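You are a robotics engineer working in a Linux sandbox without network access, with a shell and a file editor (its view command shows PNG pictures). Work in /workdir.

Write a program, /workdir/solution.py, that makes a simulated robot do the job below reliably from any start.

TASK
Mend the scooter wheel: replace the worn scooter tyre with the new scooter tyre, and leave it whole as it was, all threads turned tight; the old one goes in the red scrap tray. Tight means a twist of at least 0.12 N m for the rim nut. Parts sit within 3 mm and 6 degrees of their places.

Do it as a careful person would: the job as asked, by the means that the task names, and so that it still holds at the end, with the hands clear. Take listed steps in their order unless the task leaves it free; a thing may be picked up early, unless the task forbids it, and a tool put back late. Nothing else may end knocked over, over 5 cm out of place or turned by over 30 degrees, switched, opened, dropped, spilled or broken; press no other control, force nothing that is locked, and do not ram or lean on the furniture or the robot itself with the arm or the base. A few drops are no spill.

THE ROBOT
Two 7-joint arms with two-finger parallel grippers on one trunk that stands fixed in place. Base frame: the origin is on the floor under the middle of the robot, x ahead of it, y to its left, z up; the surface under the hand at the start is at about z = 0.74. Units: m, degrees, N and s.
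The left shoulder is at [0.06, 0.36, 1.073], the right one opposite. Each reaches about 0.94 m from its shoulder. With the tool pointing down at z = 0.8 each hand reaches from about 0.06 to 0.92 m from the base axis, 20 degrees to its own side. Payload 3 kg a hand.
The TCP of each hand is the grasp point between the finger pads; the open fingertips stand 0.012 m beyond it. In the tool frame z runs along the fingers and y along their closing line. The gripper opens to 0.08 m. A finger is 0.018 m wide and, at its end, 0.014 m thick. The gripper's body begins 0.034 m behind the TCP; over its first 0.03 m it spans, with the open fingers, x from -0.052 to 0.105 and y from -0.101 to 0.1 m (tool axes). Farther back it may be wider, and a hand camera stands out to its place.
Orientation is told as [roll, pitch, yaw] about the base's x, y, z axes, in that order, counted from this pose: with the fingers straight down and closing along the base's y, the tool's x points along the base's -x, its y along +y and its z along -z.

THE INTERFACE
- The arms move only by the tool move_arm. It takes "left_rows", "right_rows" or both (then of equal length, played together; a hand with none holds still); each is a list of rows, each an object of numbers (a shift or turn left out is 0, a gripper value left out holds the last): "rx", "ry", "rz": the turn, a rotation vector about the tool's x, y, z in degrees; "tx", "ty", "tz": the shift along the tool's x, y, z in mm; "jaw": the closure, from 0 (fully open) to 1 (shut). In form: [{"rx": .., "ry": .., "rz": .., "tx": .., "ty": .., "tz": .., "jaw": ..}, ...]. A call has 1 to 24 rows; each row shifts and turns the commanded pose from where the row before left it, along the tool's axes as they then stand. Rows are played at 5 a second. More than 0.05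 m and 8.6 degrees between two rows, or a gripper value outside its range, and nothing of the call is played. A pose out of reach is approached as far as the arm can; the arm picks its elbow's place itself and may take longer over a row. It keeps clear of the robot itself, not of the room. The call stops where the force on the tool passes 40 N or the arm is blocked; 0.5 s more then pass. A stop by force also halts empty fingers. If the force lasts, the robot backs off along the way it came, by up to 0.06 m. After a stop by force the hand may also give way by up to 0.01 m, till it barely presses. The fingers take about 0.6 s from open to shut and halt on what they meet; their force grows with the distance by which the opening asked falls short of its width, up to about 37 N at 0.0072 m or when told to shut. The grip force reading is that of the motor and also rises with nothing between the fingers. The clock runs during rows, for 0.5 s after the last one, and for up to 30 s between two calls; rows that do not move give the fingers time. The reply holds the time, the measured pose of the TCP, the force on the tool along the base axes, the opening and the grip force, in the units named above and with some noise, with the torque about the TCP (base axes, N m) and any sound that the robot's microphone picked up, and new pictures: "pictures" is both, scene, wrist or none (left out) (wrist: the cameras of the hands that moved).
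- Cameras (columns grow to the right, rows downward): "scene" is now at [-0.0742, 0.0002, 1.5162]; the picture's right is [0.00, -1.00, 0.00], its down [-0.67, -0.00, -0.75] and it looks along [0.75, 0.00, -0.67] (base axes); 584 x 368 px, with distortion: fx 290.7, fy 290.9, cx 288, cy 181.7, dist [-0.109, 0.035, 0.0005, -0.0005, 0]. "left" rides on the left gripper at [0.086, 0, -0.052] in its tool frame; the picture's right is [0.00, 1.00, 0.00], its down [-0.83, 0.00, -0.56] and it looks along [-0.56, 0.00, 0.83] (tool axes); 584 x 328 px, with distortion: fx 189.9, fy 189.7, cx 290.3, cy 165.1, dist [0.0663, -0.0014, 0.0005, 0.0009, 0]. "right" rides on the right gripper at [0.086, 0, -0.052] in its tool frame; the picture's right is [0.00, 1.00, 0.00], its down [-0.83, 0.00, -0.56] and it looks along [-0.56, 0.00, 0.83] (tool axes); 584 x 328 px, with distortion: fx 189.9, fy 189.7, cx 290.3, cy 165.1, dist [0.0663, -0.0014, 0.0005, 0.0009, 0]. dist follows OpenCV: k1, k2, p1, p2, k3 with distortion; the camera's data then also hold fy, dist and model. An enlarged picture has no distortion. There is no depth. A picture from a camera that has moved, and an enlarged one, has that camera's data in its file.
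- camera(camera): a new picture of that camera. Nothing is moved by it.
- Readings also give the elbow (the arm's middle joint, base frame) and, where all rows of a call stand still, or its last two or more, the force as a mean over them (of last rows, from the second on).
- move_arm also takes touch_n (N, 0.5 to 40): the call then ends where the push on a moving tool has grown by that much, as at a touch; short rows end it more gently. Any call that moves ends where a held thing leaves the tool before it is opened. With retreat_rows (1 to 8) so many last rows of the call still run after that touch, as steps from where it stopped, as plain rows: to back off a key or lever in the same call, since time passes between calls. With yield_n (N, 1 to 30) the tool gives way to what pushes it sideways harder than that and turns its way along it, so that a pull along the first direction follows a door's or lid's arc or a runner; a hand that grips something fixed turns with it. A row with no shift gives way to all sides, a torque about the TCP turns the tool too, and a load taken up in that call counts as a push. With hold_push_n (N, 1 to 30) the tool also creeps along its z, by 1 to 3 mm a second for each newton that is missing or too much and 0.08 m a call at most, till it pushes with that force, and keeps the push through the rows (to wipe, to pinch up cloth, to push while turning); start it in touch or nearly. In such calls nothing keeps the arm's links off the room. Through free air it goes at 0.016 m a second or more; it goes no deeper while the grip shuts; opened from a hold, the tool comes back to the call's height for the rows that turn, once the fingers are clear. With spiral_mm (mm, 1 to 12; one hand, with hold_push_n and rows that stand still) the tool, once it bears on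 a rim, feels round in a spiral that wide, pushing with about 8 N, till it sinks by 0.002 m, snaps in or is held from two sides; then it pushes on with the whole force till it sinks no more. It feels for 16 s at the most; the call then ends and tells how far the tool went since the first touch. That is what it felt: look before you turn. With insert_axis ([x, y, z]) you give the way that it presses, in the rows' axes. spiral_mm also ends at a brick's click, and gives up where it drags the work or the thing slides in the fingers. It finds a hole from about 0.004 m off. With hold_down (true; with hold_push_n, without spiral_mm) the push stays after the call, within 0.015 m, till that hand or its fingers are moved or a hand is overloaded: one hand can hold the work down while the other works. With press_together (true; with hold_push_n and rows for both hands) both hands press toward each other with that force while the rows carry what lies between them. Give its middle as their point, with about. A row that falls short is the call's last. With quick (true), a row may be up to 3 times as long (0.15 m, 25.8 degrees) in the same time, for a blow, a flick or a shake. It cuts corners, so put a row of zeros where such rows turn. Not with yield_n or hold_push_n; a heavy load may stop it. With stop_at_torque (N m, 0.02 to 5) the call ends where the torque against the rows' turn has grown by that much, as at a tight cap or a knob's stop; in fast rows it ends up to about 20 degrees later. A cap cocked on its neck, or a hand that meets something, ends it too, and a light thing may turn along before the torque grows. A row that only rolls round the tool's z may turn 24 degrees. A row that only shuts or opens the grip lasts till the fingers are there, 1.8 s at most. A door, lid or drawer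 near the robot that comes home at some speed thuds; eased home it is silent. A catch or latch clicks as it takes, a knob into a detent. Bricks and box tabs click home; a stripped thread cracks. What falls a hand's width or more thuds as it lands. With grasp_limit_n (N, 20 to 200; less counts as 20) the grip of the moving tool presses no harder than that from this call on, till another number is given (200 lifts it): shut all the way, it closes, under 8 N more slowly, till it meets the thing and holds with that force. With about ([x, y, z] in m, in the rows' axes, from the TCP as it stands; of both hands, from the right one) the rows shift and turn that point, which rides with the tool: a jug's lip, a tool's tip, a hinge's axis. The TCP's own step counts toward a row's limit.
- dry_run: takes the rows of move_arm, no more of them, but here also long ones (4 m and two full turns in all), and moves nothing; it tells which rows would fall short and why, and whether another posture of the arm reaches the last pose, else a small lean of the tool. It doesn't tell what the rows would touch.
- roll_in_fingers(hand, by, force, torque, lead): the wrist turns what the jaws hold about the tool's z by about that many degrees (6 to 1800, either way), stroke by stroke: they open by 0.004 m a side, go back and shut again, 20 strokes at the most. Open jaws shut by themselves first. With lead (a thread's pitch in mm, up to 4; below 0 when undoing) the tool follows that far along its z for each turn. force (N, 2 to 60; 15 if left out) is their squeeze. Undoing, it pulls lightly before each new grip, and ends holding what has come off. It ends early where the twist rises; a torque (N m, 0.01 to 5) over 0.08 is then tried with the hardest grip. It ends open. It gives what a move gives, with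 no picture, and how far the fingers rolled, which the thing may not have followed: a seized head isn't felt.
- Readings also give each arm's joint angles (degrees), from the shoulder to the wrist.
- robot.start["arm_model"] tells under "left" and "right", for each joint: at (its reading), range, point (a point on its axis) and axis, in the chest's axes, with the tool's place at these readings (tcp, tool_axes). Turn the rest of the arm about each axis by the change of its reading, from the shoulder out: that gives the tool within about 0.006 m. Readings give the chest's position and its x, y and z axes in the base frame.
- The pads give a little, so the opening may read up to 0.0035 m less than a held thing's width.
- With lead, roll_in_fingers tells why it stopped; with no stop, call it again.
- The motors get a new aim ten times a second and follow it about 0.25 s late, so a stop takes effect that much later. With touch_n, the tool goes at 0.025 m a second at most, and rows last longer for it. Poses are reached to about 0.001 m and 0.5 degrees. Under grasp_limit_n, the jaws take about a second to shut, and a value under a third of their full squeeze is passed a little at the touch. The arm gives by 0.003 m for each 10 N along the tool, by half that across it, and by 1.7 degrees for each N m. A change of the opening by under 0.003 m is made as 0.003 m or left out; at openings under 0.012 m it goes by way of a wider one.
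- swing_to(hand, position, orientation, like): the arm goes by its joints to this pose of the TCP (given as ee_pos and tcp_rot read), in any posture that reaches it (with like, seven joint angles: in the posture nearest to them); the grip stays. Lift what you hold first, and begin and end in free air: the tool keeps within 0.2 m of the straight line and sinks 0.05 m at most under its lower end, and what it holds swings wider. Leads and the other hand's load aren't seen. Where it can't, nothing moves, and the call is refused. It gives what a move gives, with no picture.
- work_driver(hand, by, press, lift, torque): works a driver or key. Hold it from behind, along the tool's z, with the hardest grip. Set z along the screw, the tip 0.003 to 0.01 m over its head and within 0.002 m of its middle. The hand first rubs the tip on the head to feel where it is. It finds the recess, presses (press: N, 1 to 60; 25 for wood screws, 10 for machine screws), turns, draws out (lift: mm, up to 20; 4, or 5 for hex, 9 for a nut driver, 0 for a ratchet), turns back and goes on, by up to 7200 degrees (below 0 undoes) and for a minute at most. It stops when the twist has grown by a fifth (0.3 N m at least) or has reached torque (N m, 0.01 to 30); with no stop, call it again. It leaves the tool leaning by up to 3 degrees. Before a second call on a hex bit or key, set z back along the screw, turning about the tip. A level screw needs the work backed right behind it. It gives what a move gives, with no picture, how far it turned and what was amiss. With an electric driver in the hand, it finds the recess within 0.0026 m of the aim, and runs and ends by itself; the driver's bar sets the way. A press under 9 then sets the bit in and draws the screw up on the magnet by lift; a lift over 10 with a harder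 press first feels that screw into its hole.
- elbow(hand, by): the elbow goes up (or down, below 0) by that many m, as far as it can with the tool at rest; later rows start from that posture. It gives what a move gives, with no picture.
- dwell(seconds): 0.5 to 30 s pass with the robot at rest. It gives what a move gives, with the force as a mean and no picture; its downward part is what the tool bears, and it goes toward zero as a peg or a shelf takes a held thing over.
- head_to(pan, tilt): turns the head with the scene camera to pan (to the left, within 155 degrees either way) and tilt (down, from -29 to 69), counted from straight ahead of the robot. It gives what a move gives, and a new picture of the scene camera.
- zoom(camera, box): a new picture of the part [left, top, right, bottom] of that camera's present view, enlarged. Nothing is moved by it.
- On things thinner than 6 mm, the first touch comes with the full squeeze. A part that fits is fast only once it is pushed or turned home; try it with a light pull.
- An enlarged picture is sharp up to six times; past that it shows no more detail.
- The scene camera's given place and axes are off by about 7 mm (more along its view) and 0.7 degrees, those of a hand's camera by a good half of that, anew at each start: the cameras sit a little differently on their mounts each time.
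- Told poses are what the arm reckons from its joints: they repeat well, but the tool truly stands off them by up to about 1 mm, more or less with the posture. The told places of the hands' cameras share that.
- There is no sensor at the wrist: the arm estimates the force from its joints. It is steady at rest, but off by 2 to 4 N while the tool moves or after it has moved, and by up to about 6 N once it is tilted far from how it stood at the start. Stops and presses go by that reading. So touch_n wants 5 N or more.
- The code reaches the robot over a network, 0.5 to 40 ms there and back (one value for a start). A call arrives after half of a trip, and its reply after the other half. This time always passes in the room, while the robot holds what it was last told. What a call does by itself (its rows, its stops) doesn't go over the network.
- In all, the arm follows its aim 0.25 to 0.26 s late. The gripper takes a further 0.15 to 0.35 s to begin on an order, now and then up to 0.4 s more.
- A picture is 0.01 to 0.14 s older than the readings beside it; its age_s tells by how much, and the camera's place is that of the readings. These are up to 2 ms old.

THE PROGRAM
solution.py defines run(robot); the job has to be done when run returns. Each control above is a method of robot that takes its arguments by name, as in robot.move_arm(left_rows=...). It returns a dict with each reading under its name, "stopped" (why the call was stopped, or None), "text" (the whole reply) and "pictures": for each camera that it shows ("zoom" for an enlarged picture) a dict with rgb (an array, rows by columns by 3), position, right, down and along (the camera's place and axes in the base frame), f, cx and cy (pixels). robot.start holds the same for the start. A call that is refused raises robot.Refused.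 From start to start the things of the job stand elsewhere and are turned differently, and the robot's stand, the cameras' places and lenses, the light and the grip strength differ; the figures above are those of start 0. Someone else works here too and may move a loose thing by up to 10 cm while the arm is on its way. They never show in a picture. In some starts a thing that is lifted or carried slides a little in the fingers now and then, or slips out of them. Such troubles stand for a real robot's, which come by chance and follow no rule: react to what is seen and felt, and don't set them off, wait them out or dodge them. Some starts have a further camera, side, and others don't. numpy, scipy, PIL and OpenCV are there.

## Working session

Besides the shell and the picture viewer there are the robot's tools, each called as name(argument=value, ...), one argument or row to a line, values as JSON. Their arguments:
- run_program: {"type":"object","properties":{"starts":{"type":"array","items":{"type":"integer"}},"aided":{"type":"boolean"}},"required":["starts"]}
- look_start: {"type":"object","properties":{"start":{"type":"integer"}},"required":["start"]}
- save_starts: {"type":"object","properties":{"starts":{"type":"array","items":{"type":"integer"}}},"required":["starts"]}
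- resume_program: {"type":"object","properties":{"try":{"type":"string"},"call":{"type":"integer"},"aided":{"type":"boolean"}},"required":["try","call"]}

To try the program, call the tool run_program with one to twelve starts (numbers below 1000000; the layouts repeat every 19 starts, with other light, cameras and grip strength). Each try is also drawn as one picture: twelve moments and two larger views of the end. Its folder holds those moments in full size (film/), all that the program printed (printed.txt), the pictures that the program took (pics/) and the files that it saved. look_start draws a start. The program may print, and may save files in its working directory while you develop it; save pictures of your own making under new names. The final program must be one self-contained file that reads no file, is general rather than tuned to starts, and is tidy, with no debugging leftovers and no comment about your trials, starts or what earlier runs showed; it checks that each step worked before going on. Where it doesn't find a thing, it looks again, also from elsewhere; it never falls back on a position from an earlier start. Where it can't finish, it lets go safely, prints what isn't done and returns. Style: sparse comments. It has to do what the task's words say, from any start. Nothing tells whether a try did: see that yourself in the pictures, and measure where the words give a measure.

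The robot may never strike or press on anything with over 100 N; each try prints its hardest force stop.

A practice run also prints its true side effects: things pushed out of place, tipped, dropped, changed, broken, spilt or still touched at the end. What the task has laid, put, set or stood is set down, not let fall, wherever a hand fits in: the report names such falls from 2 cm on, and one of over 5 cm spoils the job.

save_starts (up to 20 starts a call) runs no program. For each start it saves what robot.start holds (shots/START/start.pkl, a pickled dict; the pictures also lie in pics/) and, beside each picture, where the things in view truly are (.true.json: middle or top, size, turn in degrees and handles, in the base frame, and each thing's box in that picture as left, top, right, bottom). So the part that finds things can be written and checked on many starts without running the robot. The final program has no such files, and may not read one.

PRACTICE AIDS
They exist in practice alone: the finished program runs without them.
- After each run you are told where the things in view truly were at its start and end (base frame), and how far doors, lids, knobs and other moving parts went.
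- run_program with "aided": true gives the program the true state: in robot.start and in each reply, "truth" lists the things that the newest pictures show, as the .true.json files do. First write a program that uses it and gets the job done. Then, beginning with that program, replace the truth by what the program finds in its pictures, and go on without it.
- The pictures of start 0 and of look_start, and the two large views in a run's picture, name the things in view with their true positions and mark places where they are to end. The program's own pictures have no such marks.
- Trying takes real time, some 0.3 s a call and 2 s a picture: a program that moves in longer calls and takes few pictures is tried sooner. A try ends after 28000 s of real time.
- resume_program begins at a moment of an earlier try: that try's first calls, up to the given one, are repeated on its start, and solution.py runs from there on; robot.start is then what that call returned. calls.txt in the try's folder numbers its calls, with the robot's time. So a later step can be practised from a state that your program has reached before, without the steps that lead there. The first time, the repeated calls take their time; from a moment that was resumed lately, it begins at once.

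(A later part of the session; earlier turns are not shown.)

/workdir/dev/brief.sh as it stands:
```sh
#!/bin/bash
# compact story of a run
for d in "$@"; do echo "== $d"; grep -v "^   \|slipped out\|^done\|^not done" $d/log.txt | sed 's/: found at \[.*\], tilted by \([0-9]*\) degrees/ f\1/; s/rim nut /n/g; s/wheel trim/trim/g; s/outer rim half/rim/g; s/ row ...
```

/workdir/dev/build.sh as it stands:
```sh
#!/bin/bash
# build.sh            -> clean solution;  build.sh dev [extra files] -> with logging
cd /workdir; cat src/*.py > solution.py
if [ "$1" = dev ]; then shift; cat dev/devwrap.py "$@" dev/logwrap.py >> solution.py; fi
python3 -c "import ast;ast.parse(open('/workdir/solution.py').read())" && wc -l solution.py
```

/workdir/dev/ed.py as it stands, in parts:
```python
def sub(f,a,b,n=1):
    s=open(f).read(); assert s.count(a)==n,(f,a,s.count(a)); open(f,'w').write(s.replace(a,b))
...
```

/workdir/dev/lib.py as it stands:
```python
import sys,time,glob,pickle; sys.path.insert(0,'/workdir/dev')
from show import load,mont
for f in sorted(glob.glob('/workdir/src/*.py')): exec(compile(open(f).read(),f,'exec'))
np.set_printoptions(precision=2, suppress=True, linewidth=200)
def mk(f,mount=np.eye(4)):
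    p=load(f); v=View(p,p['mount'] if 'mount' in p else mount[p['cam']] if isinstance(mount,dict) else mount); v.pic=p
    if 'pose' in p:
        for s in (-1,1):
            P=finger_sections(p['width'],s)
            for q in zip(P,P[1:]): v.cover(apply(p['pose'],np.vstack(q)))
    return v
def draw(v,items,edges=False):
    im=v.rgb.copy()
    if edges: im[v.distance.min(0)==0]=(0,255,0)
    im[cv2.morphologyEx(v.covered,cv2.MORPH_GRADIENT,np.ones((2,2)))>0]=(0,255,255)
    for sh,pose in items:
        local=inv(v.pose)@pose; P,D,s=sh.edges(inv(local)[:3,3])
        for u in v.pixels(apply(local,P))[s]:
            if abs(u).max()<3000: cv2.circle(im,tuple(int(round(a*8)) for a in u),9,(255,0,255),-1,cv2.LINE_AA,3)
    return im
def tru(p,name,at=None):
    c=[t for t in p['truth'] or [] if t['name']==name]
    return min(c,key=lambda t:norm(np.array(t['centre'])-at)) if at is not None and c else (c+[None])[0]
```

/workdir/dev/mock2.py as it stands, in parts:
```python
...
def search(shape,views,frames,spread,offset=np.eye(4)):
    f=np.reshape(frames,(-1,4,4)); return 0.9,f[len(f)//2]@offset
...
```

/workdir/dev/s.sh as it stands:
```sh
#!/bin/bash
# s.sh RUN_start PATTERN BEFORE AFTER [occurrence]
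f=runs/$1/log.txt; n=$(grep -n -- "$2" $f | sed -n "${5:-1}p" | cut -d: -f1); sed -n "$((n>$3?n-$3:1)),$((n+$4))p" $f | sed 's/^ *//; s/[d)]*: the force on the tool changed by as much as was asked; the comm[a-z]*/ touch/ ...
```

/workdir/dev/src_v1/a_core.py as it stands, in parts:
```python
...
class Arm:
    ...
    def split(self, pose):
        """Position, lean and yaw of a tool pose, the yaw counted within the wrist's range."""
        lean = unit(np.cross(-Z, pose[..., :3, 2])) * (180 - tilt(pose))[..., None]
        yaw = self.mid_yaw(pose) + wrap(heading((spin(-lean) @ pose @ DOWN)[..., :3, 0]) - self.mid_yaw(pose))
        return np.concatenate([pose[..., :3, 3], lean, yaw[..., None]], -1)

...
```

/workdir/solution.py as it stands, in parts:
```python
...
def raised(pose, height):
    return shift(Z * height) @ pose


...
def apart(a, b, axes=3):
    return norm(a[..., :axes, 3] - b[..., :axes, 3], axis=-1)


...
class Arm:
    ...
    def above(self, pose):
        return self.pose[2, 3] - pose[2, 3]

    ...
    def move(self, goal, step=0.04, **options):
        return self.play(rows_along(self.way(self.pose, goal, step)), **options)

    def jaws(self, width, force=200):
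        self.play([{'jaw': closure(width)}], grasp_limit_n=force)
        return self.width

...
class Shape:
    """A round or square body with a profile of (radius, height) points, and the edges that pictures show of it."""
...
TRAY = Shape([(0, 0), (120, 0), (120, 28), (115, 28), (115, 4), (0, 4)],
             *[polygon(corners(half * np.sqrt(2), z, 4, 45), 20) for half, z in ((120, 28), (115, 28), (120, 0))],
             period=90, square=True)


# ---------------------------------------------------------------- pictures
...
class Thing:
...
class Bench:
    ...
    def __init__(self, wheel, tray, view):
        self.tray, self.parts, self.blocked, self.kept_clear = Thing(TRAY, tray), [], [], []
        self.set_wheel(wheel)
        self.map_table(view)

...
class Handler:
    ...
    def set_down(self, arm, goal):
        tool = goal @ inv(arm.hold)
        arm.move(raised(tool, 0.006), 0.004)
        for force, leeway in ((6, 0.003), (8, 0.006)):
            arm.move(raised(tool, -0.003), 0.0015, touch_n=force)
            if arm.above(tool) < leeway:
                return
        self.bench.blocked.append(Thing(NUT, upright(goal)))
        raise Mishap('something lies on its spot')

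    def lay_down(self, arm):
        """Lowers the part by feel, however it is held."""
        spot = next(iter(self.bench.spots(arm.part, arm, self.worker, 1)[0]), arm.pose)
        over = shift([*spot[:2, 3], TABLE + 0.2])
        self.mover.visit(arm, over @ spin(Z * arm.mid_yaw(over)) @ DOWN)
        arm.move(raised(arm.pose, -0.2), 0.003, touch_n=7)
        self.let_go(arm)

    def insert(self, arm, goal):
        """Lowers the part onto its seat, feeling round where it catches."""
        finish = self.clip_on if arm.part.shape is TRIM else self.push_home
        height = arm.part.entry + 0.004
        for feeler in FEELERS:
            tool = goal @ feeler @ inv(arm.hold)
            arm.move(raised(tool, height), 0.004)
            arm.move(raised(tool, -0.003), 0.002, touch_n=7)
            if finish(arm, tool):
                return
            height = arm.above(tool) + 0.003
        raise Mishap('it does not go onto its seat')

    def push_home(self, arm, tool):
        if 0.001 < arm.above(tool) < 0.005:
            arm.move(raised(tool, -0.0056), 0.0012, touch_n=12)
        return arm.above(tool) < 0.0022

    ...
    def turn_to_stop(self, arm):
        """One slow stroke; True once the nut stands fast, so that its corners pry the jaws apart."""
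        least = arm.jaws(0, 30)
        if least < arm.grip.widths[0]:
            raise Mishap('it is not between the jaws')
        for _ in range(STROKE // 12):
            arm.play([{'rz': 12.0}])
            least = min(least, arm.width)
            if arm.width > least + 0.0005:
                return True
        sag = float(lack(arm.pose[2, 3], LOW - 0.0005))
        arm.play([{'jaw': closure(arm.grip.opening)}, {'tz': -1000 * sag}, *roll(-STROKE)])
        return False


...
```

```bash
cd /workdir && dev/s.sh 022_start127 "passed" 14 6; dev/s.sh 022_start138 "passed" 14 14
```

```text
[557] find err [-0.7 -0.3 -0.2] tilt 96/96 cpu 5
[557] choose n3 right lean 90 usual False tilt 6 spare 0.134 cost 8.2 risk 0.0 cpu 6
[570] confirm #62 n3 [0.43] [ 0.6981 -0.2501 0.75 ] err [-0.2 -0.7 -0.2] tilt 96/96 
[574] grasp r [ 0.7047 -0.2568 0.7562] lean 6 twist 43 w 0.0178 F [-0.4 1.1 1.7] 
[580] check_hold #63 [0.29, 0.38, 0.29, 0.36, 0.22, 0.33, 0.26, 0.28] change 0.0 hold [0. 0. 0.] err [-0.4 7.5 0.8] tilt 95/95 
[584] call 268 set_down touch [0.6656, -0.2463, 0.7559] [-1.0, 1.3, 3.2]
[584] set_down off [-0.1 0.7 0.4] r [ 0.6656 -0.2463 0.7559] lean 5 twist 34 w 0.0178 F [-1. 1.3 3.2] 
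[588] hunt #64 n1 at [ 0.6699 -0.25 0.752 ] -> 0.69 [ 0.6673 -0.255 0.7492] tilt 115 
[595] hunt #66 n2 at [ 0.6673 -0.255 0.7492] -> 0.74 [ 0.667 -0.2566 0.7492] tilt 91 
n3: found at [ 0.667 -0.257 0.749], tilted by 91 degrees
[595] find err [-0. 0.4 0.2] tilt 91/96 cpu 5
[595] choose n3 right lean 60 usual False tilt 31 spare 0.182 cost 5.5 risk 0.0 
[603] confirm #67 n3 [0.84] [ 0.6668 -0.2491 0.7494] err [ 0. -3. 0.2] tilt 91/96 
[604] confirm #68 n3 [0.82] [ 0.6669 -0.2492 0.7494] err [ 0. -3.2 0.2] tilt 91/96 
[608] call 283 reach_in ): the force on the tool passed its limit at 47 N (the readings are [0.6722, -0.2766, 0.7827] [1.0, 2.6, 3.5]
[608] call 284 reach_in touch [0.6722, -0.2768, 0.7827] [0.1, 1.3, 1.4]
n3: the fingers met something on their way to it
[613] hunt #69 n1 at [ 0.6699 -0.25 0.752 ] -> 0.74 [ 0.6648 -0.2586 0.7472] tilt 83 
[619] hunt #71 n2 at [ 0.6648 -0.2586 0.7472] -> 0.76 [ 0.6669 -0.257 0.7484] tilt 95 
n3: found at [ 0.667 -0.257 0.748], tilted by 95 degrees
[619] find err [-0.1 0. -0.6] tilt 95/96 cpu 5

[729] find err [-0.4 0.3 0.8] tilt 0/0 cpu 8
[729] choose n4 right lean 0 usual True tilt 0 spare 0.042 cost 4.0 risk 0.0 
[732] confirm #78 n4 [0.86] [ 0.8146 -0.4777 0.7948] err [-0.4 0.3 0.8] tilt 0/0 
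[737] grasp r [ 0.8149 -0.4782 0.8198] lean 0 twist -87 w 0.0143 F [-0.2 0.6 0.4] 
[743] check_hold #79 [0.89, 0.89] change 1.1 hold [0.4 0.3 1. ] err [0.7 0.3 0.3] tilt 0/0 
[746] call 323 set_down touch [0.64, -0.3199, 0.7659] [-0.7, 1.1, 0.8]
[746] set_down off [ 0.2 -0.2 0.4] r [ 0.64 -0.3199 0.7659] lean 0 twist -64 w 0.0143 F [-0.7 1.1 0.8] 
[749] confirm #80 n4 [0.92] [ 0.6401 -0.3195 0.74 ] err [0.1 0.5 0. ] tilt 0/0 
done: put the worn tyre in the scrap tray
[749] choose new tyre left lean 20 usual True tilt 20 spare 0.033 cost 1.2 risk 0.0 
[759] confirm #81 new tyre [0.78] [0.7801 0.1711 0.74 ] err [1.1 0.1 0. ] tilt 0/0 
[769] grasp l [0.7797 0.1699 0.7919] lean 20 twist -27 w 0.0733 F [-0.4 -1.9 0.8] 
[777] check_hold #82 [0.57, 0.61] change 1.2 hold [ 1.1 0.5 -0.1] err [ 0.9 -1. 0.8] tilt 0/0 
[784] insert off [ 0.8 -0.6 0.7] l [ 0.7391 -0.0693 0.8217] lean 20 twist -97 w 0.0733 F [ 3.4 -1. 10.2] 
[785] call 342 let_go : the force on the tool passed its limit at 46 N (the readings are [0.7375, -0.0686, 0.8182] [-0.3, 1.5, 0.1]
new tyre: stopped in row 1 (left hand): the force on the tool passed its limit at 46 N (the readings are from after the stop); the commanded pose is now the measured one
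[795] hunt #83 n1 at [ 0.7394 -0.0692 0.86 ] -> 0.86 [ 0.7395 -0.0667 0.7944] tilt 1 
[804] hunt #85 n2 at [ 0.7395 -0.0667 0.7944] -> 0.60 [ 0.7397 -0.0682 0.7937] tilt 1 
[811] hunt #87 n2 at [ 0.7397 -0.0682 0.7937] -> 0.59 [ 0.7412 -0.0697 0.7939] tilt 1 
new tyre: found at [ 0.741 -0.07 0.794], tilted by 0 degrees
[811] find err [ 1.2 -1. -1.1] tilt 0/0 cpu 9
done: fit the new tyre
[811] choose outer rim half right lean 0 usual True tilt 0 spare 0.095 cost 0.5 risk 0.0 
[823] confirm #88 outer rim half [0.78] [0.61 0.0803 0.74 ] err [0. 0.3 0. ] tilt 0/0 
[830] grasp r [0.6101 0.08 0.7701] lean 0 twist -84 w 0.0297 F [-0.1 0.7 -0.4] 
DROP outer rim half row 6
[834] call 364 travel ['heard: thud'] [0.6422, 0.0429, 0.8997] [0.0, 0.8, 2.0]
outer rim half: it slipped out of the fingers
[838] hunt #89 n1 at [0.6494 0.0308 0.8 ] -> 0.89 [0.6094 0.0797 0.754 ] tilt 0 
```

```bash
cd /workdir && ls runs/022_start138 | head; grep -n "^ *34[0-3]\b" runs/022_start138/calls.txt | cut -c1-400; head -30 runs/022_start138/log.txt | cut -c1-200; cat dev/devwrap.py
```

```text
001_overviews.pkl
002_calibrate_hand.pkl
003_calibrate_hand.pkl
004_calibrate_hand.pkl
005_calibrate_hand.pkl
006_calibrate_hand.pkl
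007_calibrate_hand.pkl
008_survey.pkl
009_overviews.pkl
010_overviews.pkl
340:340 782.4 s move_arm
341:341 784.1 s move_arm
342:342 785.1 s move_arm
343:343 785.9 s move_arm
    [6] spot wheel [0.78] [ 0.7433 -0.0864  0.83  ] 
    [20] calibrate_hand [0.47, 0.81, 0.82, 0.8, 0.83] [ 0.7394 -0.0692  0.74  ] 
    [34] calibrate_hand [0.83, 0.86] [ 0.7394 -0.0692  0.74  ] 
    [40] spot scrap tray [0.86] [ 0.8015 -0.3978  0.74  ] cpu 3
    [40] map_table [-0.19 -0.62  0.  ] [0.49 0.62 0.  ] 
    [40] spot new tyre [0.82] [0.7802 0.1716 0.74  ] 
done: find the wheel, the new tyre and the tray
    [40] choose wheel trim right lean 0 usual True tilt 0 spare 0.068 cost 4.4 risk 0.0 
    [49] confirm #11 wheel trim [0.85] [ 0.7404 -0.0693  0.83  ] err [0.4 0.7 0. ] tilt 0/0 
    [55] grasp r [ 0.7407 -0.0696  0.872 ] lean 0 twist -68 w 0.0330 F [-0.7  1.9  0.9] 
       [56] call 32 pick ['heard: pop']  [0.7406, -0.0687, 0.8929] [-0.8, 0.5, -0.8]
    [61] check_hold #12 [0.8, 0.8] change 0.9 hold [ 0.6  0.2 -0.7] err [0.4 0.4 0.3] tilt 0/0 
       [65] call 36 set_down  ): the force on the tool changed by as much as was asked; the comma [0.6104, -0.2202, 0.7822] [-0.2, 0.6, 0.4]
    [65] set_down off [ 0.3 -0.9  0.4] r [ 0.6104 -0.2202  0.7822] lean 0 twist -59 w 0.0330 F [-0.2  0.6  0.4] 
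    [68] confirm #13 wheel trim [0.79] [ 0.6096 -0.2203  0.74  ] err [-0.4 -0.3  0. ] tilt 0/0 
done: take off the wheel trim
    [74] find_nuts [0.61] yaw 0.1 
    [81] confirm #16 rim nut 1 [0.88] [ 0.7632 -0.0452  0.8266] err [-0.8  0.8  1.6] tilt 0/0 
    [148] grasp r [ 0.7632 -0.0449  0.8565] lean 0 twist -130 w 0.0143 F [ 0.2  1.8 -0.3] 
DROP rim nut 1 row 3
rim nut 1: it slipped out of the fingers
    [159] hunt #17 n1 at [ 0.7394 -0.1592  0.824 ] -> 0.72 [ 0.7336 -0.1245  0.8418] tilt 92 
    [165] hunt #19 n2 at [ 0.7336 -0.1245  0.8418] -> 0.76 [ 0.7365 -0.1167  0.833 ] tilt 94 
rim nut 1: found at [ 0.737 -0.117  0.833], tilted by 94 degrees
    [165] find err [-0.5  0.3  1. ] tilt 94/96 cpu 4
    [165] choose rim nut 1 right lean 60 usual False tilt 34 spare 0.149 cost 5.7 risk 0.0 
    [171] confirm #20 rim nut 1 [0.83] [ 0.7456 -0.1224  0.8337] err [-0.6  0.6  1. ] tilt 94/96 
    [176] grasp r [ 0.7309 -0.1134  0.8409] lean 34 twist 82 w 0.0163 F [ 0.2 -0.5  1.3] 
    [186] check_hold #21 [0.62, 0.62, 0.58, 0.59, 0.82, 0.84, 0.63, 0.62] change 0.8 hold [-0.5 -0.1  0.6] err [-0.9  0.3  0.2] tilt 24/26 
    [190] set_down off [ 0.1  0.5 -0.1] r [ 0.7184 -0.2299  0.7628] lean 36 twist -11 w 0.0163 F [-0.3  1.7  4.9] 


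# ================= DEV
import pickle, time, traceback, sys
np.set_printoptions(precision=4, suppress=True, linewidth=200)
DEV=dict(n=0,link=None,truth=None,job=None,fits=[])
def _t(): return '[%.0f]'%DEV['link'].state['time_s']
_look=Camera.look
def look(self,centre,radius):
    v=_look(self,centre,radius); st=self.link.state; p=dict(st['pictures']['zoom']); DEV['link']=self.link
    p.update(cam=self.name,truth=st.get('truth'),t=st['time_s'],mount=self.mount,centre=centre); DEV['truth']=p['truth']
    if self.arm: p.update(pose=self.arm.pose,width=self.arm.width)
    job=DEV['job']
    if job and job.bench: p['state']=snapshot(job)
    p['rgb']=cv2.imencode('.png',p['rgb'])[1]; f=sys._getframe(1); tag=f.f_code.co_name
    if tag=='views': tag=f.f_back.f_code.co_name
    DEV['n']+=1; pickle.dump(p,open('%03d_%s.pkl'%(DEV['n'],tag),'wb')); return v
Camera.look=look
def snapshot(job):
    b=job.bench
    return dict(wheel=b.wheel,tray=b.tray.pose,parts=[(type(p).__name__,p.name,p.pose,p.lost) for p in b.parts],mounts=[a.camera.mount for a in job.arms]+[job.head.mount],postures=[a.posture for a in job.arms],poses=[a.pose for a in job.arms])
_search=search
def search(*a,**k):
    r=_search(*a,**k); DEV['fits'].append(round(float(r[0]),2)); return r
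def _err(part):
    if not DEV['truth']: return ''
    key={'rim nut':'rim nut','wheel t':'wheel trim','outer r':'outer rim half','new tyr':'new scooter tyre','worn ty':'worn scooter tyre'}[part.name[:7]]
    c=[t for t in DEV['truth'] if t['name']==key]
    if not c: return 'no truth'
    t=min(c,key=lambda t:norm(t['centre']-part.centre)); return 'err %s tilt %.0f/%s'%(((part.centre-t['centre'])*1000).round(1),tilt(part.pose),t['tilt'])
def _wrap(cls,name,after):
    f=getattr(cls,name)
    def g(self,*a,**k):
        DEV['fits']=[]; r='EXC'; c=time.process_time()
        try:
            r=f(self,*a,**k); return r
        finally:
            try: print('   ',_t(),name,after(self,r,*a,**k),('cpu %.0f'%(time.process_time()-c)) if time.process_time()-c>3 else '')
            except Exception as e: print('   ',_t(),name,'->',r if isinstance(r,str) else repr(e))
    setattr(cls,name,g)
def _arm(a): q=a.split(a.pose); return '%s %s lean %.0f twist %.0f w %.4f F %s'%(a.name[0],q[:3],norm(q[3:6]),a.twist(a.pose),a.width,a.reading('force'))
_wrap(Handler,'confirm',lambda s,r,arm,part,spread:'#%d %s %s %s %s'%(DEV['n'],part.name,DEV['fits'],part.pose[:3,3],_err(part)))
_wrap(Handler,'check_hold',lambda s,r,arm:'#%d %s change %.1f hold %s %s'%(DEV['n'],DEV['fits'],r*1000,((arm.hold@arm.grip.tool)[:3,3]*1000).round(1),_err(arm.part)))
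_wrap(Handler,'check_tray',lambda s,r:'%s %.4f'%(DEV['fits'],r))
_wrap(Handler,'choose',lambda s,r,part,seat,at_a_pinch:'%s %s lean %s usual %s tilt %.0f spare %.3f cost %.1f risk %.1f'%(part.name,r[1].name,r[2].lean,r[2] in part.grips,180-tilt(part.pose@r[3]),r[1].spare(part.pose@r[3]),r[0],r[2].risk) if len(r)>1 else 'none')
_wrap(Handler,'grasp',lambda s,r,arm,part,tool:_arm(arm))
for n in ('insert','set_down'): _wrap(Handler,n,lambda s,r,arm,goal:'off %s %s'%(((arm.pose@arm.hold-goal)[:3,3]*1000).round(1),_arm(arm)))
_wrap(Handler,'turn_to_stop',lambda s,r,arm:'%s %s Tz %s'%(r,_arm(arm),DEV.pop('tz',[])))
_wrap(Handler,'clip_on',lambda s,r,arm,tool:'%s above %.1f %s'%(r,1000*arm.above(tool),_arm(arm)))
_wrap(Seeker,'hunt',lambda s,r,part,views,centre,radius:'#%d n%d at %s -> %.2f %s'%(DEV['n'],len(views),centre,r[0],'' if r[1] is None else '%s tilt %.0f'%((r[1]@part.shape.middle)[:3,3],tilt(r[1]))))
_wrap(Seeker,'find',lambda s,r,part:_err(part))
_wrap(Job,'spot',lambda s,r,name,*a:'%s %s %s'%(name,DEV['fits'],r[:3,3]))
_wrap(Job,'calibrate_hand',lambda s,r,arm,*a:'%s %s'%(DEV['fits'],r[:3,3]))
_wrap(Job,'find_nuts',lambda s,r:'%s yaw %.1f'%(DEV['fits'],heading(s.bench.wheel[:3,0])))
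_wrap(Bench,'map_table',lambda s,r,v:'%s %s'%((s.cells-s.wheel[:3,3]).min(0),(s.cells-s.wheel[:3,3]).max(0)))
_call=Link.call
def call(self,control,**k):
    r=_call(self,control,**k); DEV['link']=self; DEV['calls']=DEV.get('calls',0)+1
    if _who()=='turn_to_stop': h='left' if 'left_rows' in k else 'right'; DEV.setdefault('tz',[]).append(r[h+'_wrist_torque'][2])
    heard=[l for l in r['text'].splitlines() if l.startswith('heard')]
    if heard or r.get('stopped') and (_who()!='set_down' or 'touch' not in r['stopped']):
        h='left' if 'left_rows' in k else 'right'
        print('      ',_t(),'call',DEV['calls'],_who(),heard or '',(r.get('stopped') or '')[28:95],self.state[h+'_ee_pos'],self.state[h+'_force'])
    if control=='dry_run' and 'every row' not in r['text']: print('      dry_run',r['text'][:200])
    return r
Link.call=call
_init=Job.__init__
def init(self,robot): _init(self,robot); DEV['job']=self
Job.__init__=init
def _who():
    f=sys._getframe(2)
    while f.f_code.co_name in ('play','move','jaws','g'): f=f.f_back
    return f.f_code.co_name
```

```bash
cd /workdir && cat dev/contact.py; python3 dev/contact.py 022_start127 68 0.6722 -0.2766 0.7827; head -8 runs/022_start127/log.txt | cut -c1-150
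```

```text
# contact.py RUN_start picno x y z
exec(open('/workdir/dev/rebench.py').read())
np.set_printoptions(precision=4)
p=load(glob.glob('runs/%s/%03d_*'%(sys.argv[1],int(sys.argv[2])))[0]); b=bench_of(p)
T=p['pose'].copy(); goal=backed(T,-HOVER); T[:3,3]=list(map(float,sys.argv[3:6])); pts=hand_points(p['width'])
print('goal',goal[:3,3].round(4),'w',p['width'],'axes',T[:3,:3].round(2).tolist())
for th in b.things():
    g=th.gap(apply(T,pts))
    if g.min()<0.03: print('  ',getattr(th,'name',th.shape.radius),round(g.min()*1000,1),pts[g.argmin()],'centre in tool',apply(inv(T),th.centre[None]),'at goal',round(th.gap(apply(goal,pts)).min()*1000,1))
g=apply(T,pts)[:,2]-TABLE; print('   table',g.min(),pts[g.argmin()])
print([(t['name'],t['centre']) for t in p['truth'] or []]); print([(q.name,q.centre.round(3).tolist()) for q in b.parts])
goal [ 0.6666 -0.2658  0.7576] w 0.0262 axes [[0.01, -1.0, -0.01], [-0.85, -0.01, 0.52], [-0.52, 0.0, -0.85]]
   0.12 2.0 [ 0.009  -0.0131  0.012 ] centre in tool [[ 0.1219 -0.1243 -0.0407]] at goal -1.0
   rim nut 3 14.8 [0.009  0.0131 0.012 ] centre in tool [[0.0032 0.0049 0.0373]] at goal 3.5
   table 0.027731914425269233 [ 0.009  -0.0261  0.012 ]
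    [6] spot wheel [0.78] [ 0.7321 -0.0737  0.83  ] 
    [19] calibrate_hand [0.73, 0.82, 0.82, 0.83, 0.84] [ 0.7399 -0.07    0.74  ] 
    [32] calibrate_hand [0.79, 0.81] [ 0.7399 -0.07    0.74  ] 
    [38] spot scrap tray [0.85] [ 0.7983 -0.4001  0.74  ] cpu 3
    [38] map_table [-0.19 -0.61  0.  ] [0.48 0.61 0.  ] 
    [38] spot new tyre [0.73] [0.8106 0.3193 0.74  ] 
done: find the wheel, the new tyre and the tray
    [38] choose wheel trim right lean 0 usual True tilt 0 spare 0.068 cost 4.5 risk 0.0 Traceback (most recent call last):
  File "/workdir/dev/contact.py", line 11, in <module>
    print([(t['name'],t['centre']) for t in p['truth'] or []]); print([(q.name,q.centre.round(3).tolist()) for q in b.parts])
                      ~^^^^^^^^^^
KeyError: 'centre'
```

```bash
cd /workdir && python3 - <<'E'
import re,glob,numpy as np
T=[];F=[]
for f in sorted(glob.glob('runs/02[02]_*/log.txt')):
    for l in open(f):
        m=re.search(r'turn_to_stop (True|False) .*Tz \[(.*)\]',l)
        if m:
            v=np.array([float(x) for x in m.group(2).split(',')])
            (T if m.group(1)=='True' else F).append((f[5:17],v))
print(len(T),len(F))
r=np.array([v[-1]-v[0] for _,v in T]); print('stop: last-first',np.percentile(r,[0,5,25,50,75,95,100]))
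r=np.array([v[-1] for _,v in T]); print('stop: last',np.percentile(r,[0,5,25,50,75,95,100]))
r=np.array([v.max()-v[0] for _,v in T]); print('stop: max-first',np.percentile(r,[0,5,25,50,75,95,100]))
r=np.array([v[:-1].max()-v[0] for _,v in F]); print('free: max-first',np.percentile(r,[0,5,25,50,75,95,100]))
r=np.array([v[:-1].max() for _,v in F]); print('free: max',np.percentile(r,[0,5,25,50,75,95,100]))
for n,v in sorted(T,key=lambda t:t[1][-1]-t[1][0])[:8]: print(n,v)
for n,v in T[:6]: print(n,v)
for n,v in F[:3]: print(n,v)
E
```

```text
178 170
stop: last-first [-0.13   -0.01    0.12    0.21    0.27    0.3815  0.51  ]
stop: last [-0.04    0.03    0.13    0.21    0.3175  0.4315  0.67  ]
stop: max-first [0.     0.08   0.18   0.245  0.31   0.4315 0.55  ]
free: max-first [0.     0.0145 0.08   0.13   0.18   0.2755 0.49  ]
free: max [-0.09   -0.04    0.05    0.12    0.25    0.3855  0.45  ]
020_start103 [0.26 0.13]
020_start110 [0.26 0.13 0.25 0.15 0.24 0.27 0.23 0.14 0.12 0.14 0.22 0.1  0.25 0.25
 0.18]
022_start131 [ 0.09  0.03 -0.09 -0.14 -0.2  -0.14 -0.17  0.03 -0.03  0.   -0.05  0.27
  0.04]
022_start121 [0.22 0.17]
022_start129 [0.15 0.1 ]
022_start121 [ 0.14  0.14  0.11  0.16  0.04  0.21  0.2  -0.01  0.23  0.26  0.11]
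022_start138 [ 0.01 -0.01]
022_start119 [ 0.36  0.05 -0.12  0.09  0.14  0.23  0.19  0.29  0.37  0.11  0.41  0.14
  0.32  0.34]
020_start100 [ 0.02 -0.1  -0.07 -0.03 -0.02 -0.04 -0.06 -0.04 -0.12 -0.06  0.12  0.09]
020_start101 [-0.13 -0.26 -0.16 -0.19 -0.09 -0.16 -0.08 -0.05 -0.06 -0.16 -0.14 -0.07
  0.18]
020_start101 [-0.22 -0.18 -0.2  -0.17 -0.02 -0.1  -0.2  -0.08  0.01 -0.09 -0.03 -0.02
  0.28  0.17]
020_start101 [-0.15 -0.15 -0.04 -0.01 -0.3  -0.12 -0.01 -0.01 -0.03 -0.04 -0.11  0.06
  0.04  0.1   0.19  0.12]
020_start101 [-0.04  0.05  0.02  0.02 -0.16 -0.19 -0.03 -0.03  0.    0.18  0.13]
020_start101 [0.05 0.34]
020_start100 [-0.1  -0.1   0.05 -0.02  0.02 -0.01  0.02 -0.09 -0.07  0.06 -0.1  -0.03
 -0.06 -0.05 -0.01 -0.15 -0.1  -0.09  0.   -0.07 -0.09 -0.18]
020_start100 [-0.1  -0.07 -0.03 -0.13 -0.08 -0.02 -0.02 -0.02 -0.01 -0.06 -0.09 -0.09
  0.06 -0.07 -0.03 -0.09 -0.07  0.06 -0.15 -0.03 -0.07 -0.04]
020_start101 [-0.13 -0.13 -0.09 -0.08 -0.06 -0.12 -0.17 -0.13 -0.17 -0.19 -0.14 -0.13
 -0.1  -0.09 -0.22 -0.19 -0.17 -0.19 -0.13 -0.03 -0.12 -0.04]
```

```bash
cd /workdir && grep -h -o "heard: [a-z ,]*" runs/0{19,20,21,22}_*/log.txt | sort | uniq -c; cat dev/ed.py; cat dev/logwrap.py; grep -h "insert off" runs/020_*/log.txt | grep "w 0.07" | cut -c1-150
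```

```text
     33 heard: pop
     25 heard: snap
     80 heard: thud
def sub(f,a,b,n=1):
    s=open(f).read(); assert s.count(a)==n,(f,a,s.count(a)); open(f,'w').write(s.replace(a,b))
def between(f,a,b,new):
    s=open(f).read(); assert s.count(a)==1,(f,a,s.count(a)); i=s.index(a); j=s.index(b,i+1) if b else len(s); open(f,'w').write(s[:i]+new+s[j:])
A,B,C,D,E,F,G=['/workdir/src/'+n+'.py' for n in 'a_core b_shapes c_vision d_bench e_motion f_handling g_job'.split()]

_run=run
def run(robot):
    import contextlib, traceback
    with open('log.txt','w',buffering=1) as f, contextlib.redirect_stdout(f):
        try: _run(robot)
        except Exception: traceback.print_exc(file=f)
    [468] insert off [ 0.2 -0.9 -0.9] r [ 0.8031 -0.3992  0.7961] lean 20 twist 51 w 0.0739 F [-1.6  3.3 -0.4] 
    [523] insert off [-0.  -0.2 -0.4] l [ 0.741  -0.0699  0.8208] lean 20 twist -97 w 0.0734 F [ 1.4 -0.6  2.9] 
    [475] insert off [-0.4  0.7 -0.7] r [ 0.8011 -0.2485  0.7966] lean 20 twist 66 w 0.0736 F [ 1.7 -0.3 -2.5] 
    [509] insert off [ 0.4 -0.2  0.1] l [0.74   0.0798 0.8213] lean 20 twist -19 w 0.0729 F [ 0.9 -0.3  2. ] 
    [475] insert off [ 0.4 -0.6 -0.3] r [ 0.8027 -0.3488  0.7952] lean 20 twist 65 w 0.0741 F [ 1.   0.5 -1.3] 
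    [517] insert off [-0.2 -0.2  0.4] l [ 0.7391 -0.0196  0.821 ] lean 20 twist -100 w 0.0731 F [1.6 0.  1.1] 
    [462] insert off [ 0.7 -0.6 -0.1] r [ 0.8007 -0.3024  0.7959] lean 20 twist 64 w 0.0740 F [-3.1  0.6  0.2] 
    [504] insert off [-0.6 -0.2  0.3] l [0.7387 0.0295 0.8212] lean 26 twist -106 w 0.0736 F [ 2.3 -1.5  3.3] 
    [491] insert off [-0.4  0.1 -0.8] r [ 0.8477 -0.1998  0.7959] lean 32 twist 69 w 0.0738 F [1.7 1.8 0.9] 
    [528] insert off [0.2 0.7 0. ] l [0.7902 0.1308 0.8215] lean 20 twist -39 w 0.0728 F [-0.9 -2.1  3.9] 
    [521] insert off [ 1.3 -0.3  1. ] r [ 0.8065 -0.2997  0.7959] lean 20 twist 65 w 0.0744 F [ 1.1 -1.  12.3] 
    [558] insert off [0.5 0.5 0.2] l [0.7404 0.032  0.8211] lean 20 twist -103 w 0.0738 F [-0.1  1.7  2.2] 
    [558] insert off [ 0.9  0.3 -1.8] r [ 0.8    -0.2983  0.7963] lean 20 twist 64 w 0.0741 F [-0.1 -1.3 -0.5] 
    [593] insert off [-0.2 -0.6 -0.2] l [0.7387 0.03   0.8208] lean 20 twist -103 w 0.0735 F [5.  0.2 1. ] 
    [480] insert off [-0.7  1.   0.3] r [ 0.8011 -0.3     0.7949] lean 20 twist 64 w 0.0739 F [-1.1 -0.5  2.9] 
    [515] insert off [-0.1 -0.2  0.2] l [0.7401 0.0297 0.8212] lean 20 twist -103 w 0.0736 F [ 2.6 -0.3  2.1] 
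    [462] insert off [0.3 1.  0.2] r [ 0.8012 -0.3972  0.7956] lean 20 twist 51 w 0.0729 F [-2.  -1.1  2.3] 
    [503] insert off [ 0.7 -1.1  0.1] l [ 0.7398 -0.0694  0.8208] lean 20 twist -96 w 0.0736 F [-0.2 -2.1 12.3] 
    [473] insert off [0.1 0.4 0.1] r [ 0.7991 -0.3003  0.7956] lean 20 twist 65 w 0.0737 F [1.4 0.3 3.2] 
    [511] insert off [-0.6  0.2 -0.3] l [0.7389 0.029  0.8216] lean 20 twist -103 w 0.0739 F [-0.9  0.4  3.7] 
    [500] insert off [-0.2 -0.6 -1. ] r [ 0.8006 -0.3     0.7959] lean 20 twist 64 w 0.0739 F [ 0.6 -2.3  0.7] 
    [538] insert off [-0.4  0.6  0.2] l [0.7406 0.0298 0.8207] lean 20 twist -103 w 0.0733 F [0.3 2.5 2.4] 
    [505] insert off [0.3 0.7 0.5] r [ 0.798  -0.3988  0.7958] lean 20 twist 51 w 0.0729 F [-1.5  0.   2.7] 
    [545] insert off [-0.2 -0.   0.2] l [ 0.74   -0.0702  0.8206] lean 20 twist -97 w 0.0737 F [ 3.  -1.5  1.1] grep: runs/021_*/log.txt: No such file or directory
```

```bash
cd /workdir && python3 - <<'E'
exec(open('/workdir/dev/ed.py').read())
sub(A,'''    def jaws(self, width, force=200):''','''    def lower(self, goal, step, force):
        """Goes down toward the goal till the tool bears, and leaves no push on it."""
        if not self.move(goal, step, touch_n=force):
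            self.move(raised(self.pose, self.above(goal)))

    def jaws(self, width, force=200):''')
sub(F,"arm.move(raised(tool, -0.003), 0.0015, touch_n=force)","arm.lower(raised(tool, -0.003), 0.0015, force)")
sub(F,"arm.move(raised(arm.pose, -0.2), 0.003, touch_n=7)","arm.lower(raised(arm.pose, -0.2), 0.003, 7)")
sub(F,"arm.move(raised(tool, -0.003), 0.002, touch_n=7)","arm.lower(raised(tool, -0.003), 0.002, 7)")
sub(F,"arm.move(raised(tool, -0.0056), 0.0012, touch_n=12)","arm.lower(raised(tool, -0.0056), 0.0012, 12)")
sub(B,'''             period=90, square=True)
''','''             period=90, square=True)
TRAY_BULK = Shape([(0, 0), (123, 0), (123, 31), (112, 31), (112, 4), (0, 4)], square=True)
''')
sub(D,"Thing(TRAY, tray)","Thing(TRAY_BULK, tray)")
sub(F,'''        """One slow stroke; True once the nut stands fast, so that its corners pry the jaws apart."""
''','''        """One slow stroke; True once the nut's corners pry the jaws apart, which takes over 0.2 N m."""
''')
E
grep -n "TRAY" src/*.py; awk 'length>120{print FILENAME": "FNR}' src/*.py; dev/build.sh; python3 -m pyflakes solution.py 2>&1 | head; dev/build.sh dev; timeout 500 python3 dev/mock2.py 5 2>&1 | tail -5
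```

```text
src/b_shapes.py:101:TRAY = Shape([(0, 0), (120, 0), (120, 28), (115, 28), (115, 4), (0, 4)],
src/b_shapes.py:104:TRAY_BULK = Shape([(0, 0), (123, 0), (123, 31), (112, 31), (112, 4), (0, 4)], square=True)
src/d_bench.py:121:        self.tray, self.parts, self.blocked, self.kept_clear = Thing(TRAY_BULK, tray), [], [], []
src/f_handling.py:184:        found, pose = search(TRAY, [view], frames, (6, 6, 0, 0, 0, 3))
src/g_job.py:79:        self.bench = Bench(wheel, self.spot('scrap tray', TRAY, places), self.head.whole())
1462 solution.py
python3.13: No module named pyflakes
1542 solution.py
fit and tighten the rim nuts 873
  choose wheel trim right lean 0 yaw 30 twist -29 spare 0.233 0.0s
  put wheel trim [ 0.74  -0.07   0.869] yaw 30 lean 0 spare 0.068
press on the wheel trim 893
[-0.2 -0.6  0. ] [0.48 0.63 0.  ]
```

run_program(
  starts=[200,201,202,203,204,205,206,207,208,209,210,211],
)

```text
start 200: the program ran to its end; ended at 1134 s after 608 calls; force stops 0; side effects: none; picture: runs/023_start200/film.png
truly, at the start (base frame, m): new scooter tyre middle [0.774, 0.34, 0.765], turned 158.0 degrees; outer rim half middle [0.74, 0.03, 0.822], turned -90.0 degrees; wheel trim middle [0.74, 0.03, 0.852], turned -90.0 degrees; worn scooter tyre middle [0.74, 0.03, 0.795], turned -90.0 degrees; red scrap tray top [0.8, -0.3, 0.744], turned -90.0 degrees
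truly, at the end (base frame, m): new scooter tyre middle [0.739, 0.03, 0.795], turned 35.0 degrees; outer rim half middle [0.74, 0.03, 0.822], turned -90.0 degrees; wheel trim middle [0.74, 0.03, 0.852], turned -90.0 degrees; worn scooter tyre middle [0.801, -0.3, 0.769], turned -150.0 degrees; red scrap tray top [0.8, -0.3, 0.744], turned -90.0 degrees

start 201: the program ran to its end; ended at 1160 s after 623 calls; force stops 0; side effects: none; picture: runs/023_start201/film.png
truly, at the start (base frame, m): new scooter tyre middle [0.772, 0.28, 0.765], turned 110.0 degrees; outer rim half middle [0.74, 0.03, 0.822], turned -90.0 degrees; wheel trim middle [0.74, 0.03, 0.852], turned -90.0 degrees; worn scooter tyre middle [0.74, 0.03, 0.795], turned -90.0 degrees; red scrap tray top [0.8, -0.3, 0.744], turned -90.0 degrees; scrap tray middle [0.8, -0.3, 0.754], turned -90.0 degrees
truly, at the end (base frame, m): new scooter tyre middle [0.74, 0.03, 0.795], turned -4.0 degrees; outer rim half middle [0.739, 0.029, 0.822], turned -90.0 degrees; wheel trim middle [0.74, 0.03, 0.852], turned -89.0 degrees; worn scooter tyre middle [0.801, -0.3, 0.769], turned -150.0 degrees; red scrap tray top [0.8, -0.3, 0.744], turned -90.0 degrees

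start 202: the program ran to its end; ended at 1151 s after 618 calls; force stops 0; side effects: none; picture: runs/023_start202/film.png
truly, at the start (base frame, m): new scooter tyre middle [0.785, 0.32, 0.765], turned -98.0 degrees; outer rim half middle [0.74, 0.03, 0.822], turned -90.0 degrees; wheel trim middle [0.74, 0.03, 0.852], turned -90.0 degrees; worn scooter tyre middle [0.74, 0.03, 0.795], turned -90.0 degrees; red scrap tray top [0.8, -0.3, 0.744], turned -90.0 degrees; scrap tray middle [0.8, -0.3, 0.754], turned -90.0 degrees
truly, at the end (base frame, m): new scooter tyre middle [0.74, 0.03, 0.795], turned 151.0 degrees; outer rim half middle [0.74, 0.031, 0.822], turned -90.0 degrees; wheel trim middle [0.74, 0.03, 0.852], turned -90.0 degrees; worn scooter tyre middle [0.798, -0.3, 0.769], turned -150.0 degrees; red scrap tray top [0.8, -0.3, 0.744], turned -90.0 degrees

start 203: the program ran to its end; ended at 1176 s after 632 calls; force stops 0; side effects: none; picture: runs/023_start203/film.png
truly, at the start (base frame, m): new scooter tyre middle [0.809, 0.322, 0.765], turned -141.0 degrees; outer rim half middle [0.74, -0.07, 0.822], turned -90.0 degrees; wheel trim middle [0.74, -0.07, 0.852], turned -90.0 degrees; worn scooter tyre middle [0.74, -0.07, 0.795], turned -90.0 degrees; red scrap tray top [0.8, -0.4, 0.744], turned -90.0 degrees
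truly, at the end (base frame, m): new scooter tyre middle [0.739, -0.07, 0.795], turned 129.0 degrees; outer rim half middle [0.739, -0.071, 0.822], turned -90.0 degrees; wheel trim middle [0.74, -0.07, 0.852], turned -90.0 degrees; worn scooter tyre middle [0.797, -0.401, 0.769], turned -91.0 degrees; red scrap tray top [0.8, -0.4, 0.744], turned -90.0 degrees

start 204: the program ran to its end; ended at 1166 s after 643 calls; force stops 0; side effects: none; picture: runs/023_start204/film.png
truly, at the start (base frame, m): new scooter tyre middle [0.722, 0.296, 0.765], turned -12.0 degrees; outer rim half middle [0.74, 0.03, 0.822], turned -90.0 degrees; wheel trim middle [0.74, 0.03, 0.852], turned -90.0 degrees; worn scooter tyre middle [0.74, 0.03, 0.795], turned -90.0 degrees; red scrap tray top [0.8, -0.3, 0.744], turned -90.0 degrees
truly, at the end (base frame, m): new scooter tyre middle [0.74, 0.03, 0.795], turned 180.0 degrees; outer rim half middle [0.74, 0.029, 0.822], turned -90.0 degrees; wheel trim middle [0.74, 0.03, 0.852], turned -90.0 degrees; worn scooter tyre middle [0.799, -0.298, 0.769], turned -148.0 degrees; red scrap tray top [0.8, -0.3, 0.744], turned -90.0 degrees

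start 205: the program ran to its end; ended at 1265 s after 680 calls; force stops 0; side effects: none; picture: runs/023_start205/film.png
truly, at the start (base frame, m): new scooter tyre middle [0.746, 0.341, 0.765], turned 147.0 degrees; outer rim half middle [0.74, 0.03, 0.822], turned -90.0 degrees; wheel trim middle [0.74, 0.03, 0.852], turned -90.0 degrees; worn scooter tyre middle [0.74, 0.03, 0.795], turned -90.0 degrees; red scrap tray top [0.8, -0.3, 0.744], turned -90.0 degrees; scrap tray middle [0.8, -0.3, 0.754], turned -90.0 degrees
truly, at the end (base frame, m): new scooter tyre middle [0.74, 0.03, 0.795], turned -7.0 degrees; outer rim half middle [0.74, 0.03, 0.822], turned -90.0 degrees; wheel trim middle [0.74, 0.03, 0.852], turned -90.0 degrees; worn scooter tyre middle [0.797, -0.3, 0.769], turned -147.0 degrees; red scrap tray top [0.8, -0.3, 0.744], turned -90.0 degrees

start 206: the program ran to its end; ended at 1153 s after 620 calls; force stops 0; side effects: none; picture: runs/023_start206/film.png
truly, at the start (base frame, m): new scooter tyre middle [0.728, 0.315, 0.765], turned 53.0 degrees; outer rim half middle [0.74, -0.07, 0.822], turned -90.0 degrees; wheel trim middle [0.74, -0.07, 0.852], turned -90.0 degrees; worn scooter tyre middle [0.74, -0.07, 0.795], turned -90.0 degrees; red scrap tray top [0.8, -0.4, 0.744], turned -90.0 degrees
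truly, at the end (base frame, m): new scooter tyre middle [0.739, -0.07, 0.795], turned -114.0 degrees; outer rim half middle [0.74, -0.07, 0.822], turned -90.0 degrees; wheel trim middle [0.74, -0.07, 0.852], turned -90.0 degrees; worn scooter tyre middle [0.799, -0.4, 0.769], turned -90.0 degrees; red scrap tray top [0.8, -0.4, 0.744], turned -90.0 degrees

start 207: the program ran to its end; ended at 1147 s after 612 calls; force stops 0; side effects: none; picture: runs/023_start207/film.png
truly, at the start (base frame, m): new scooter tyre middle [0.752, 0.293, 0.765], turned 20.0 degrees; outer rim half middle [0.74, -0.02, 0.822], turned -90.0 degrees; wheel trim middle [0.74, -0.02, 0.852], turned -90.0 degrees; worn scooter tyre middle [0.74, -0.02, 0.795], turned -90.0 degrees; red scrap tray top [0.8, -0.35, 0.744], turned -90.0 degrees; scrap tray middle [0.8, -0.35, 0.754], turned -90.0 degrees
truly, at the end (base frame, m): new scooter tyre middle [0.741, -0.019, 0.795], turned -122.0 degrees; outer rim half middle [0.74, -0.02, 0.822], turned -90.0 degrees; wheel trim middle [0.74, -0.02, 0.852], turned -88.0 degrees; worn scooter tyre middle [0.802, -0.348, 0.769], turned -153.0 degrees; red scrap tray top [0.8, -0.35, 0.744], turned -90.0 degrees

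start 208: the program ran to its end; ended at 1153 s after 623 calls; force stops 0; side effects: none; picture: runs/023_start208/film.png
truly, at the start (base frame, m): new scooter tyre middle [0.748, 0.33, 0.765], turned -121.0 degrees; outer rim half middle [0.74, 0.03, 0.822], turned -90.0 degrees; wheel trim middle [0.74, 0.03, 0.852], turned -90.0 degrees; worn scooter tyre middle [0.74, 0.03, 0.795], turned -90.0 degrees; red scrap tray top [0.8, -0.3, 0.744], turned -90.0 degrees; scrap tray middle [0.8, -0.3, 0.754], turned -90.0 degrees
truly, at the end (base frame, m): new scooter tyre middle [0.74, 0.031, 0.795], turned 89.0 degrees; outer rim half middle [0.74, 0.03, 0.822], turned -89.0 degrees; wheel trim middle [0.74, 0.03, 0.852], turned -90.0 degrees; worn scooter tyre middle [0.8, -0.299, 0.769], turned -153.0 degrees; red scrap tray top [0.8, -0.3, 0.744], turned -90.0 degrees

start 209: the program ran to its end; ended at 1143 s after 633 calls; force stops 0; side effects: none; picture: runs/023_start209/film.png
truly, at the start (base frame, m): new scooter tyre middle [0.746, 0.354, 0.765], turned 102.0 degrees; outer rim half middle [0.74, 0.03, 0.822], turned -90.0 degrees; wheel trim middle [0.74, 0.03, 0.852], turned -90.0 degrees; worn scooter tyre middle [0.74, 0.03, 0.795], turned -90.0 degrees; red scrap tray top [0.8, -0.3, 0.744], turned -90.0 degrees; scrap tray middle [0.8, -0.3, 0.754], turned -90.0 degrees
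truly, at the end (base frame, m): new scooter tyre middle [0.739, 0.03, 0.795], turned -52.0 degrees; outer rim half middle [0.74, 0.03, 0.822], turned -90.0 degrees; wheel trim middle [0.74, 0.03, 0.852], turned -90.0 degrees; worn scooter tyre middle [0.797, -0.3, 0.769], turned -151.0 degrees; red scrap tray top [0.8, -0.3, 0.744], turned -90.0 degrees

start 210: the program ran to its end; ended at 1162 s after 652 calls; force stops 1, the hardest at 106 N; side effects: none; picture: runs/023_start210/film.png
truly, at the start (base frame, m): new scooter tyre middle [0.82, 0.436, 0.765], turned -175.0 degrees; outer rim half middle [0.74, 0.08, 0.822], turned -90.0 degrees; wheel trim middle [0.74, 0.08, 0.852], turned -90.0 degrees; worn scooter tyre middle [0.74, 0.08, 0.795], turned -90.0 degrees; red scrap tray top [0.8, -0.25, 0.744], turned -90.0 degrees
truly, at the end (base frame, m): new scooter tyre middle [0.74, 0.079, 0.795], turned 176.0 degrees; outer rim half middle [0.74, 0.08, 0.822], turned -90.0 degrees; wheel trim middle [0.74, 0.08, 0.852], turned -90.0 degrees; worn scooter tyre middle [0.805, -0.262, 0.769], turned -142.0 degrees; red scrap tray top [0.806, -0.262, 0.744], turned -84.0 degrees

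start 211: the program ran to its end; ended at 1152 s after 624 calls; force stops 0; side effects: none; picture: runs/023_start211/film.png
truly, at the start (base frame, m): new scooter tyre middle [0.751, 0.294, 0.765], turned -179.0 degrees; outer rim half middle [0.74, 0.03, 0.822], turned -90.0 degrees; wheel trim middle [0.74, 0.03, 0.852], turned -90.0 degrees; worn scooter tyre middle [0.74, 0.03, 0.795], turned -90.0 degrees; red scrap tray top [0.8, -0.3, 0.744], turned -90.0 degrees; scrap tray middle [0.8, -0.3, 0.754], turned -90.0 degrees
truly, at the end (base frame, m): new scooter tyre middle [0.74, 0.031, 0.795], turned 43.0 degrees; outer rim half middle [0.739, 0.031, 0.822], turned -90.0 degrees; wheel trim middle [0.74, 0.03, 0.852], turned -91.0 degrees; worn scooter tyre middle [0.794, -0.298, 0.769], turned -148.0 degrees; red scrap tray top [0.8, -0.3, 0.744], turned -90.0 degrees
```

```bash
cd /workdir && dev/brief.sh runs/023_* | cut -c1-400; dev/s.sh 023_start210 "passed" 14 14
```

```text
== runs/023_start200

== runs/023_start201
rim: it is not seen where it should be|rim f0|

== runs/023_start202

== runs/023_start203

== runs/023_start204

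== runs/023_start205
n1 f0|n4 f101|n4 f0|trim f0|

== runs/023_start206

== runs/023_start207
trim: it is not seen where it should be|trim f0|

== runs/023_start208

== runs/023_start209

== runs/023_start210
worn tyre f0|

== runs/023_start211

done: take off the rim nuts
[416] choose outer rim half left lean 0 usual True tilt 0 spare 0.071 cost 4.0 risk 0.0 
[419] confirm #28 outer rim half [0.63] [0.7405 0.0798 0.808 ] 
[424] grasp l [0.7399 0.0794 0.8381] lean 0 twist -22 w 0.0296 F [-0.6 1.2 0.2] 
[431] check_hold #29 [0.66, 0.68] change 1.4 hold [ 1.3 0.2 -0.5] 
[435] call 156 lower touch [0.6809, 0.2892, 0.7706] [0.9, -0.2, -1.0]
[435] set_down off [ 0.5 -0.1 0.6] l [0.6809 0.2892 0.7706] lean 0 twist -39 w 0.0296 F [ 0.9 -0.2 -1. ] 
[438] confirm #30 outer rim half [0.84] [0.681 0.2899 0.74 ] 
done: take off the outer rim half
[438] choose worn tyre right lean 20 usual True tilt 20 spare 0.043 cost 1.2 risk 0.0 
[454] confirm #31 worn tyre [0.58] [0.7404 0.0802 0.77 ] 
[463] grasp r [0.7412 0.0801 0.8215] lean 20 twist 96 w 0.0737 F [-1.4 2.2 -0.9] 
[472] check_tray [0.51] 0.0005 
[472] check_hold #33 [0.62, 0.65] change 2.1 hold [-1.3 0.6 1.5] 
[478] call 176 lower ): the force on the tool passed its limit at 106 N (the readings ar [0.8054, -0.2453, 0.7988] [-1.1, 1.7, -0.6]
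[478] insert off [2.1 4.5 1.5] r [ 0.8054 -0.2453 0.7988] lean 20 twist 67 w 0.0647 F [-1.1 1.7 -0.6] 
worn tyre: it slipped out of the fingers
[484] hunt #34 n1 at [ 0.8008 -0.2394 0.776 ] -> 0.79 [ 0.807 -0.2458 0.765 ] tilt 0 
[490] hunt #36 n2 at [ 0.807 -0.2458 0.765 ] -> 0.69 [ 0.806 -0.2475 0.7692] tilt 0 
worn tyre: found at [ 0.806 -0.247 0.769], tilted by 0 degrees
[490] find cpu 4
[490] choose worn tyre right lean 20 usual True tilt 20 spare 0.035 cost 1.1 risk 0.0 
[496] confirm #37 worn tyre [0.73] [ 0.8057 -0.2472 0.7442] 
[505] grasp r [ 0.8055 -0.2473 0.7949] lean 20 twist 37 w 0.0733 F [-3.6 1.6 0.1] 
[507] check_tray [0.41] 0.0126 
[507] check_hold #39 [0.6, 0.61] change 2.0 hold [-0.2 -1.6 -1.1] 
[509] check_tray [0.51] 0.0034 
[509] check_hold #41 [0.63, 0.63] change 2.1 hold [-0.1 -0.5 0.6] 
[515] insert off [ 0. -0.8 -1.1] r [ 0.8059 -0.2617 0.795 ] lean 20 twist 37 w 0.0733 F [-1.8 2.9 -6.4] 
```

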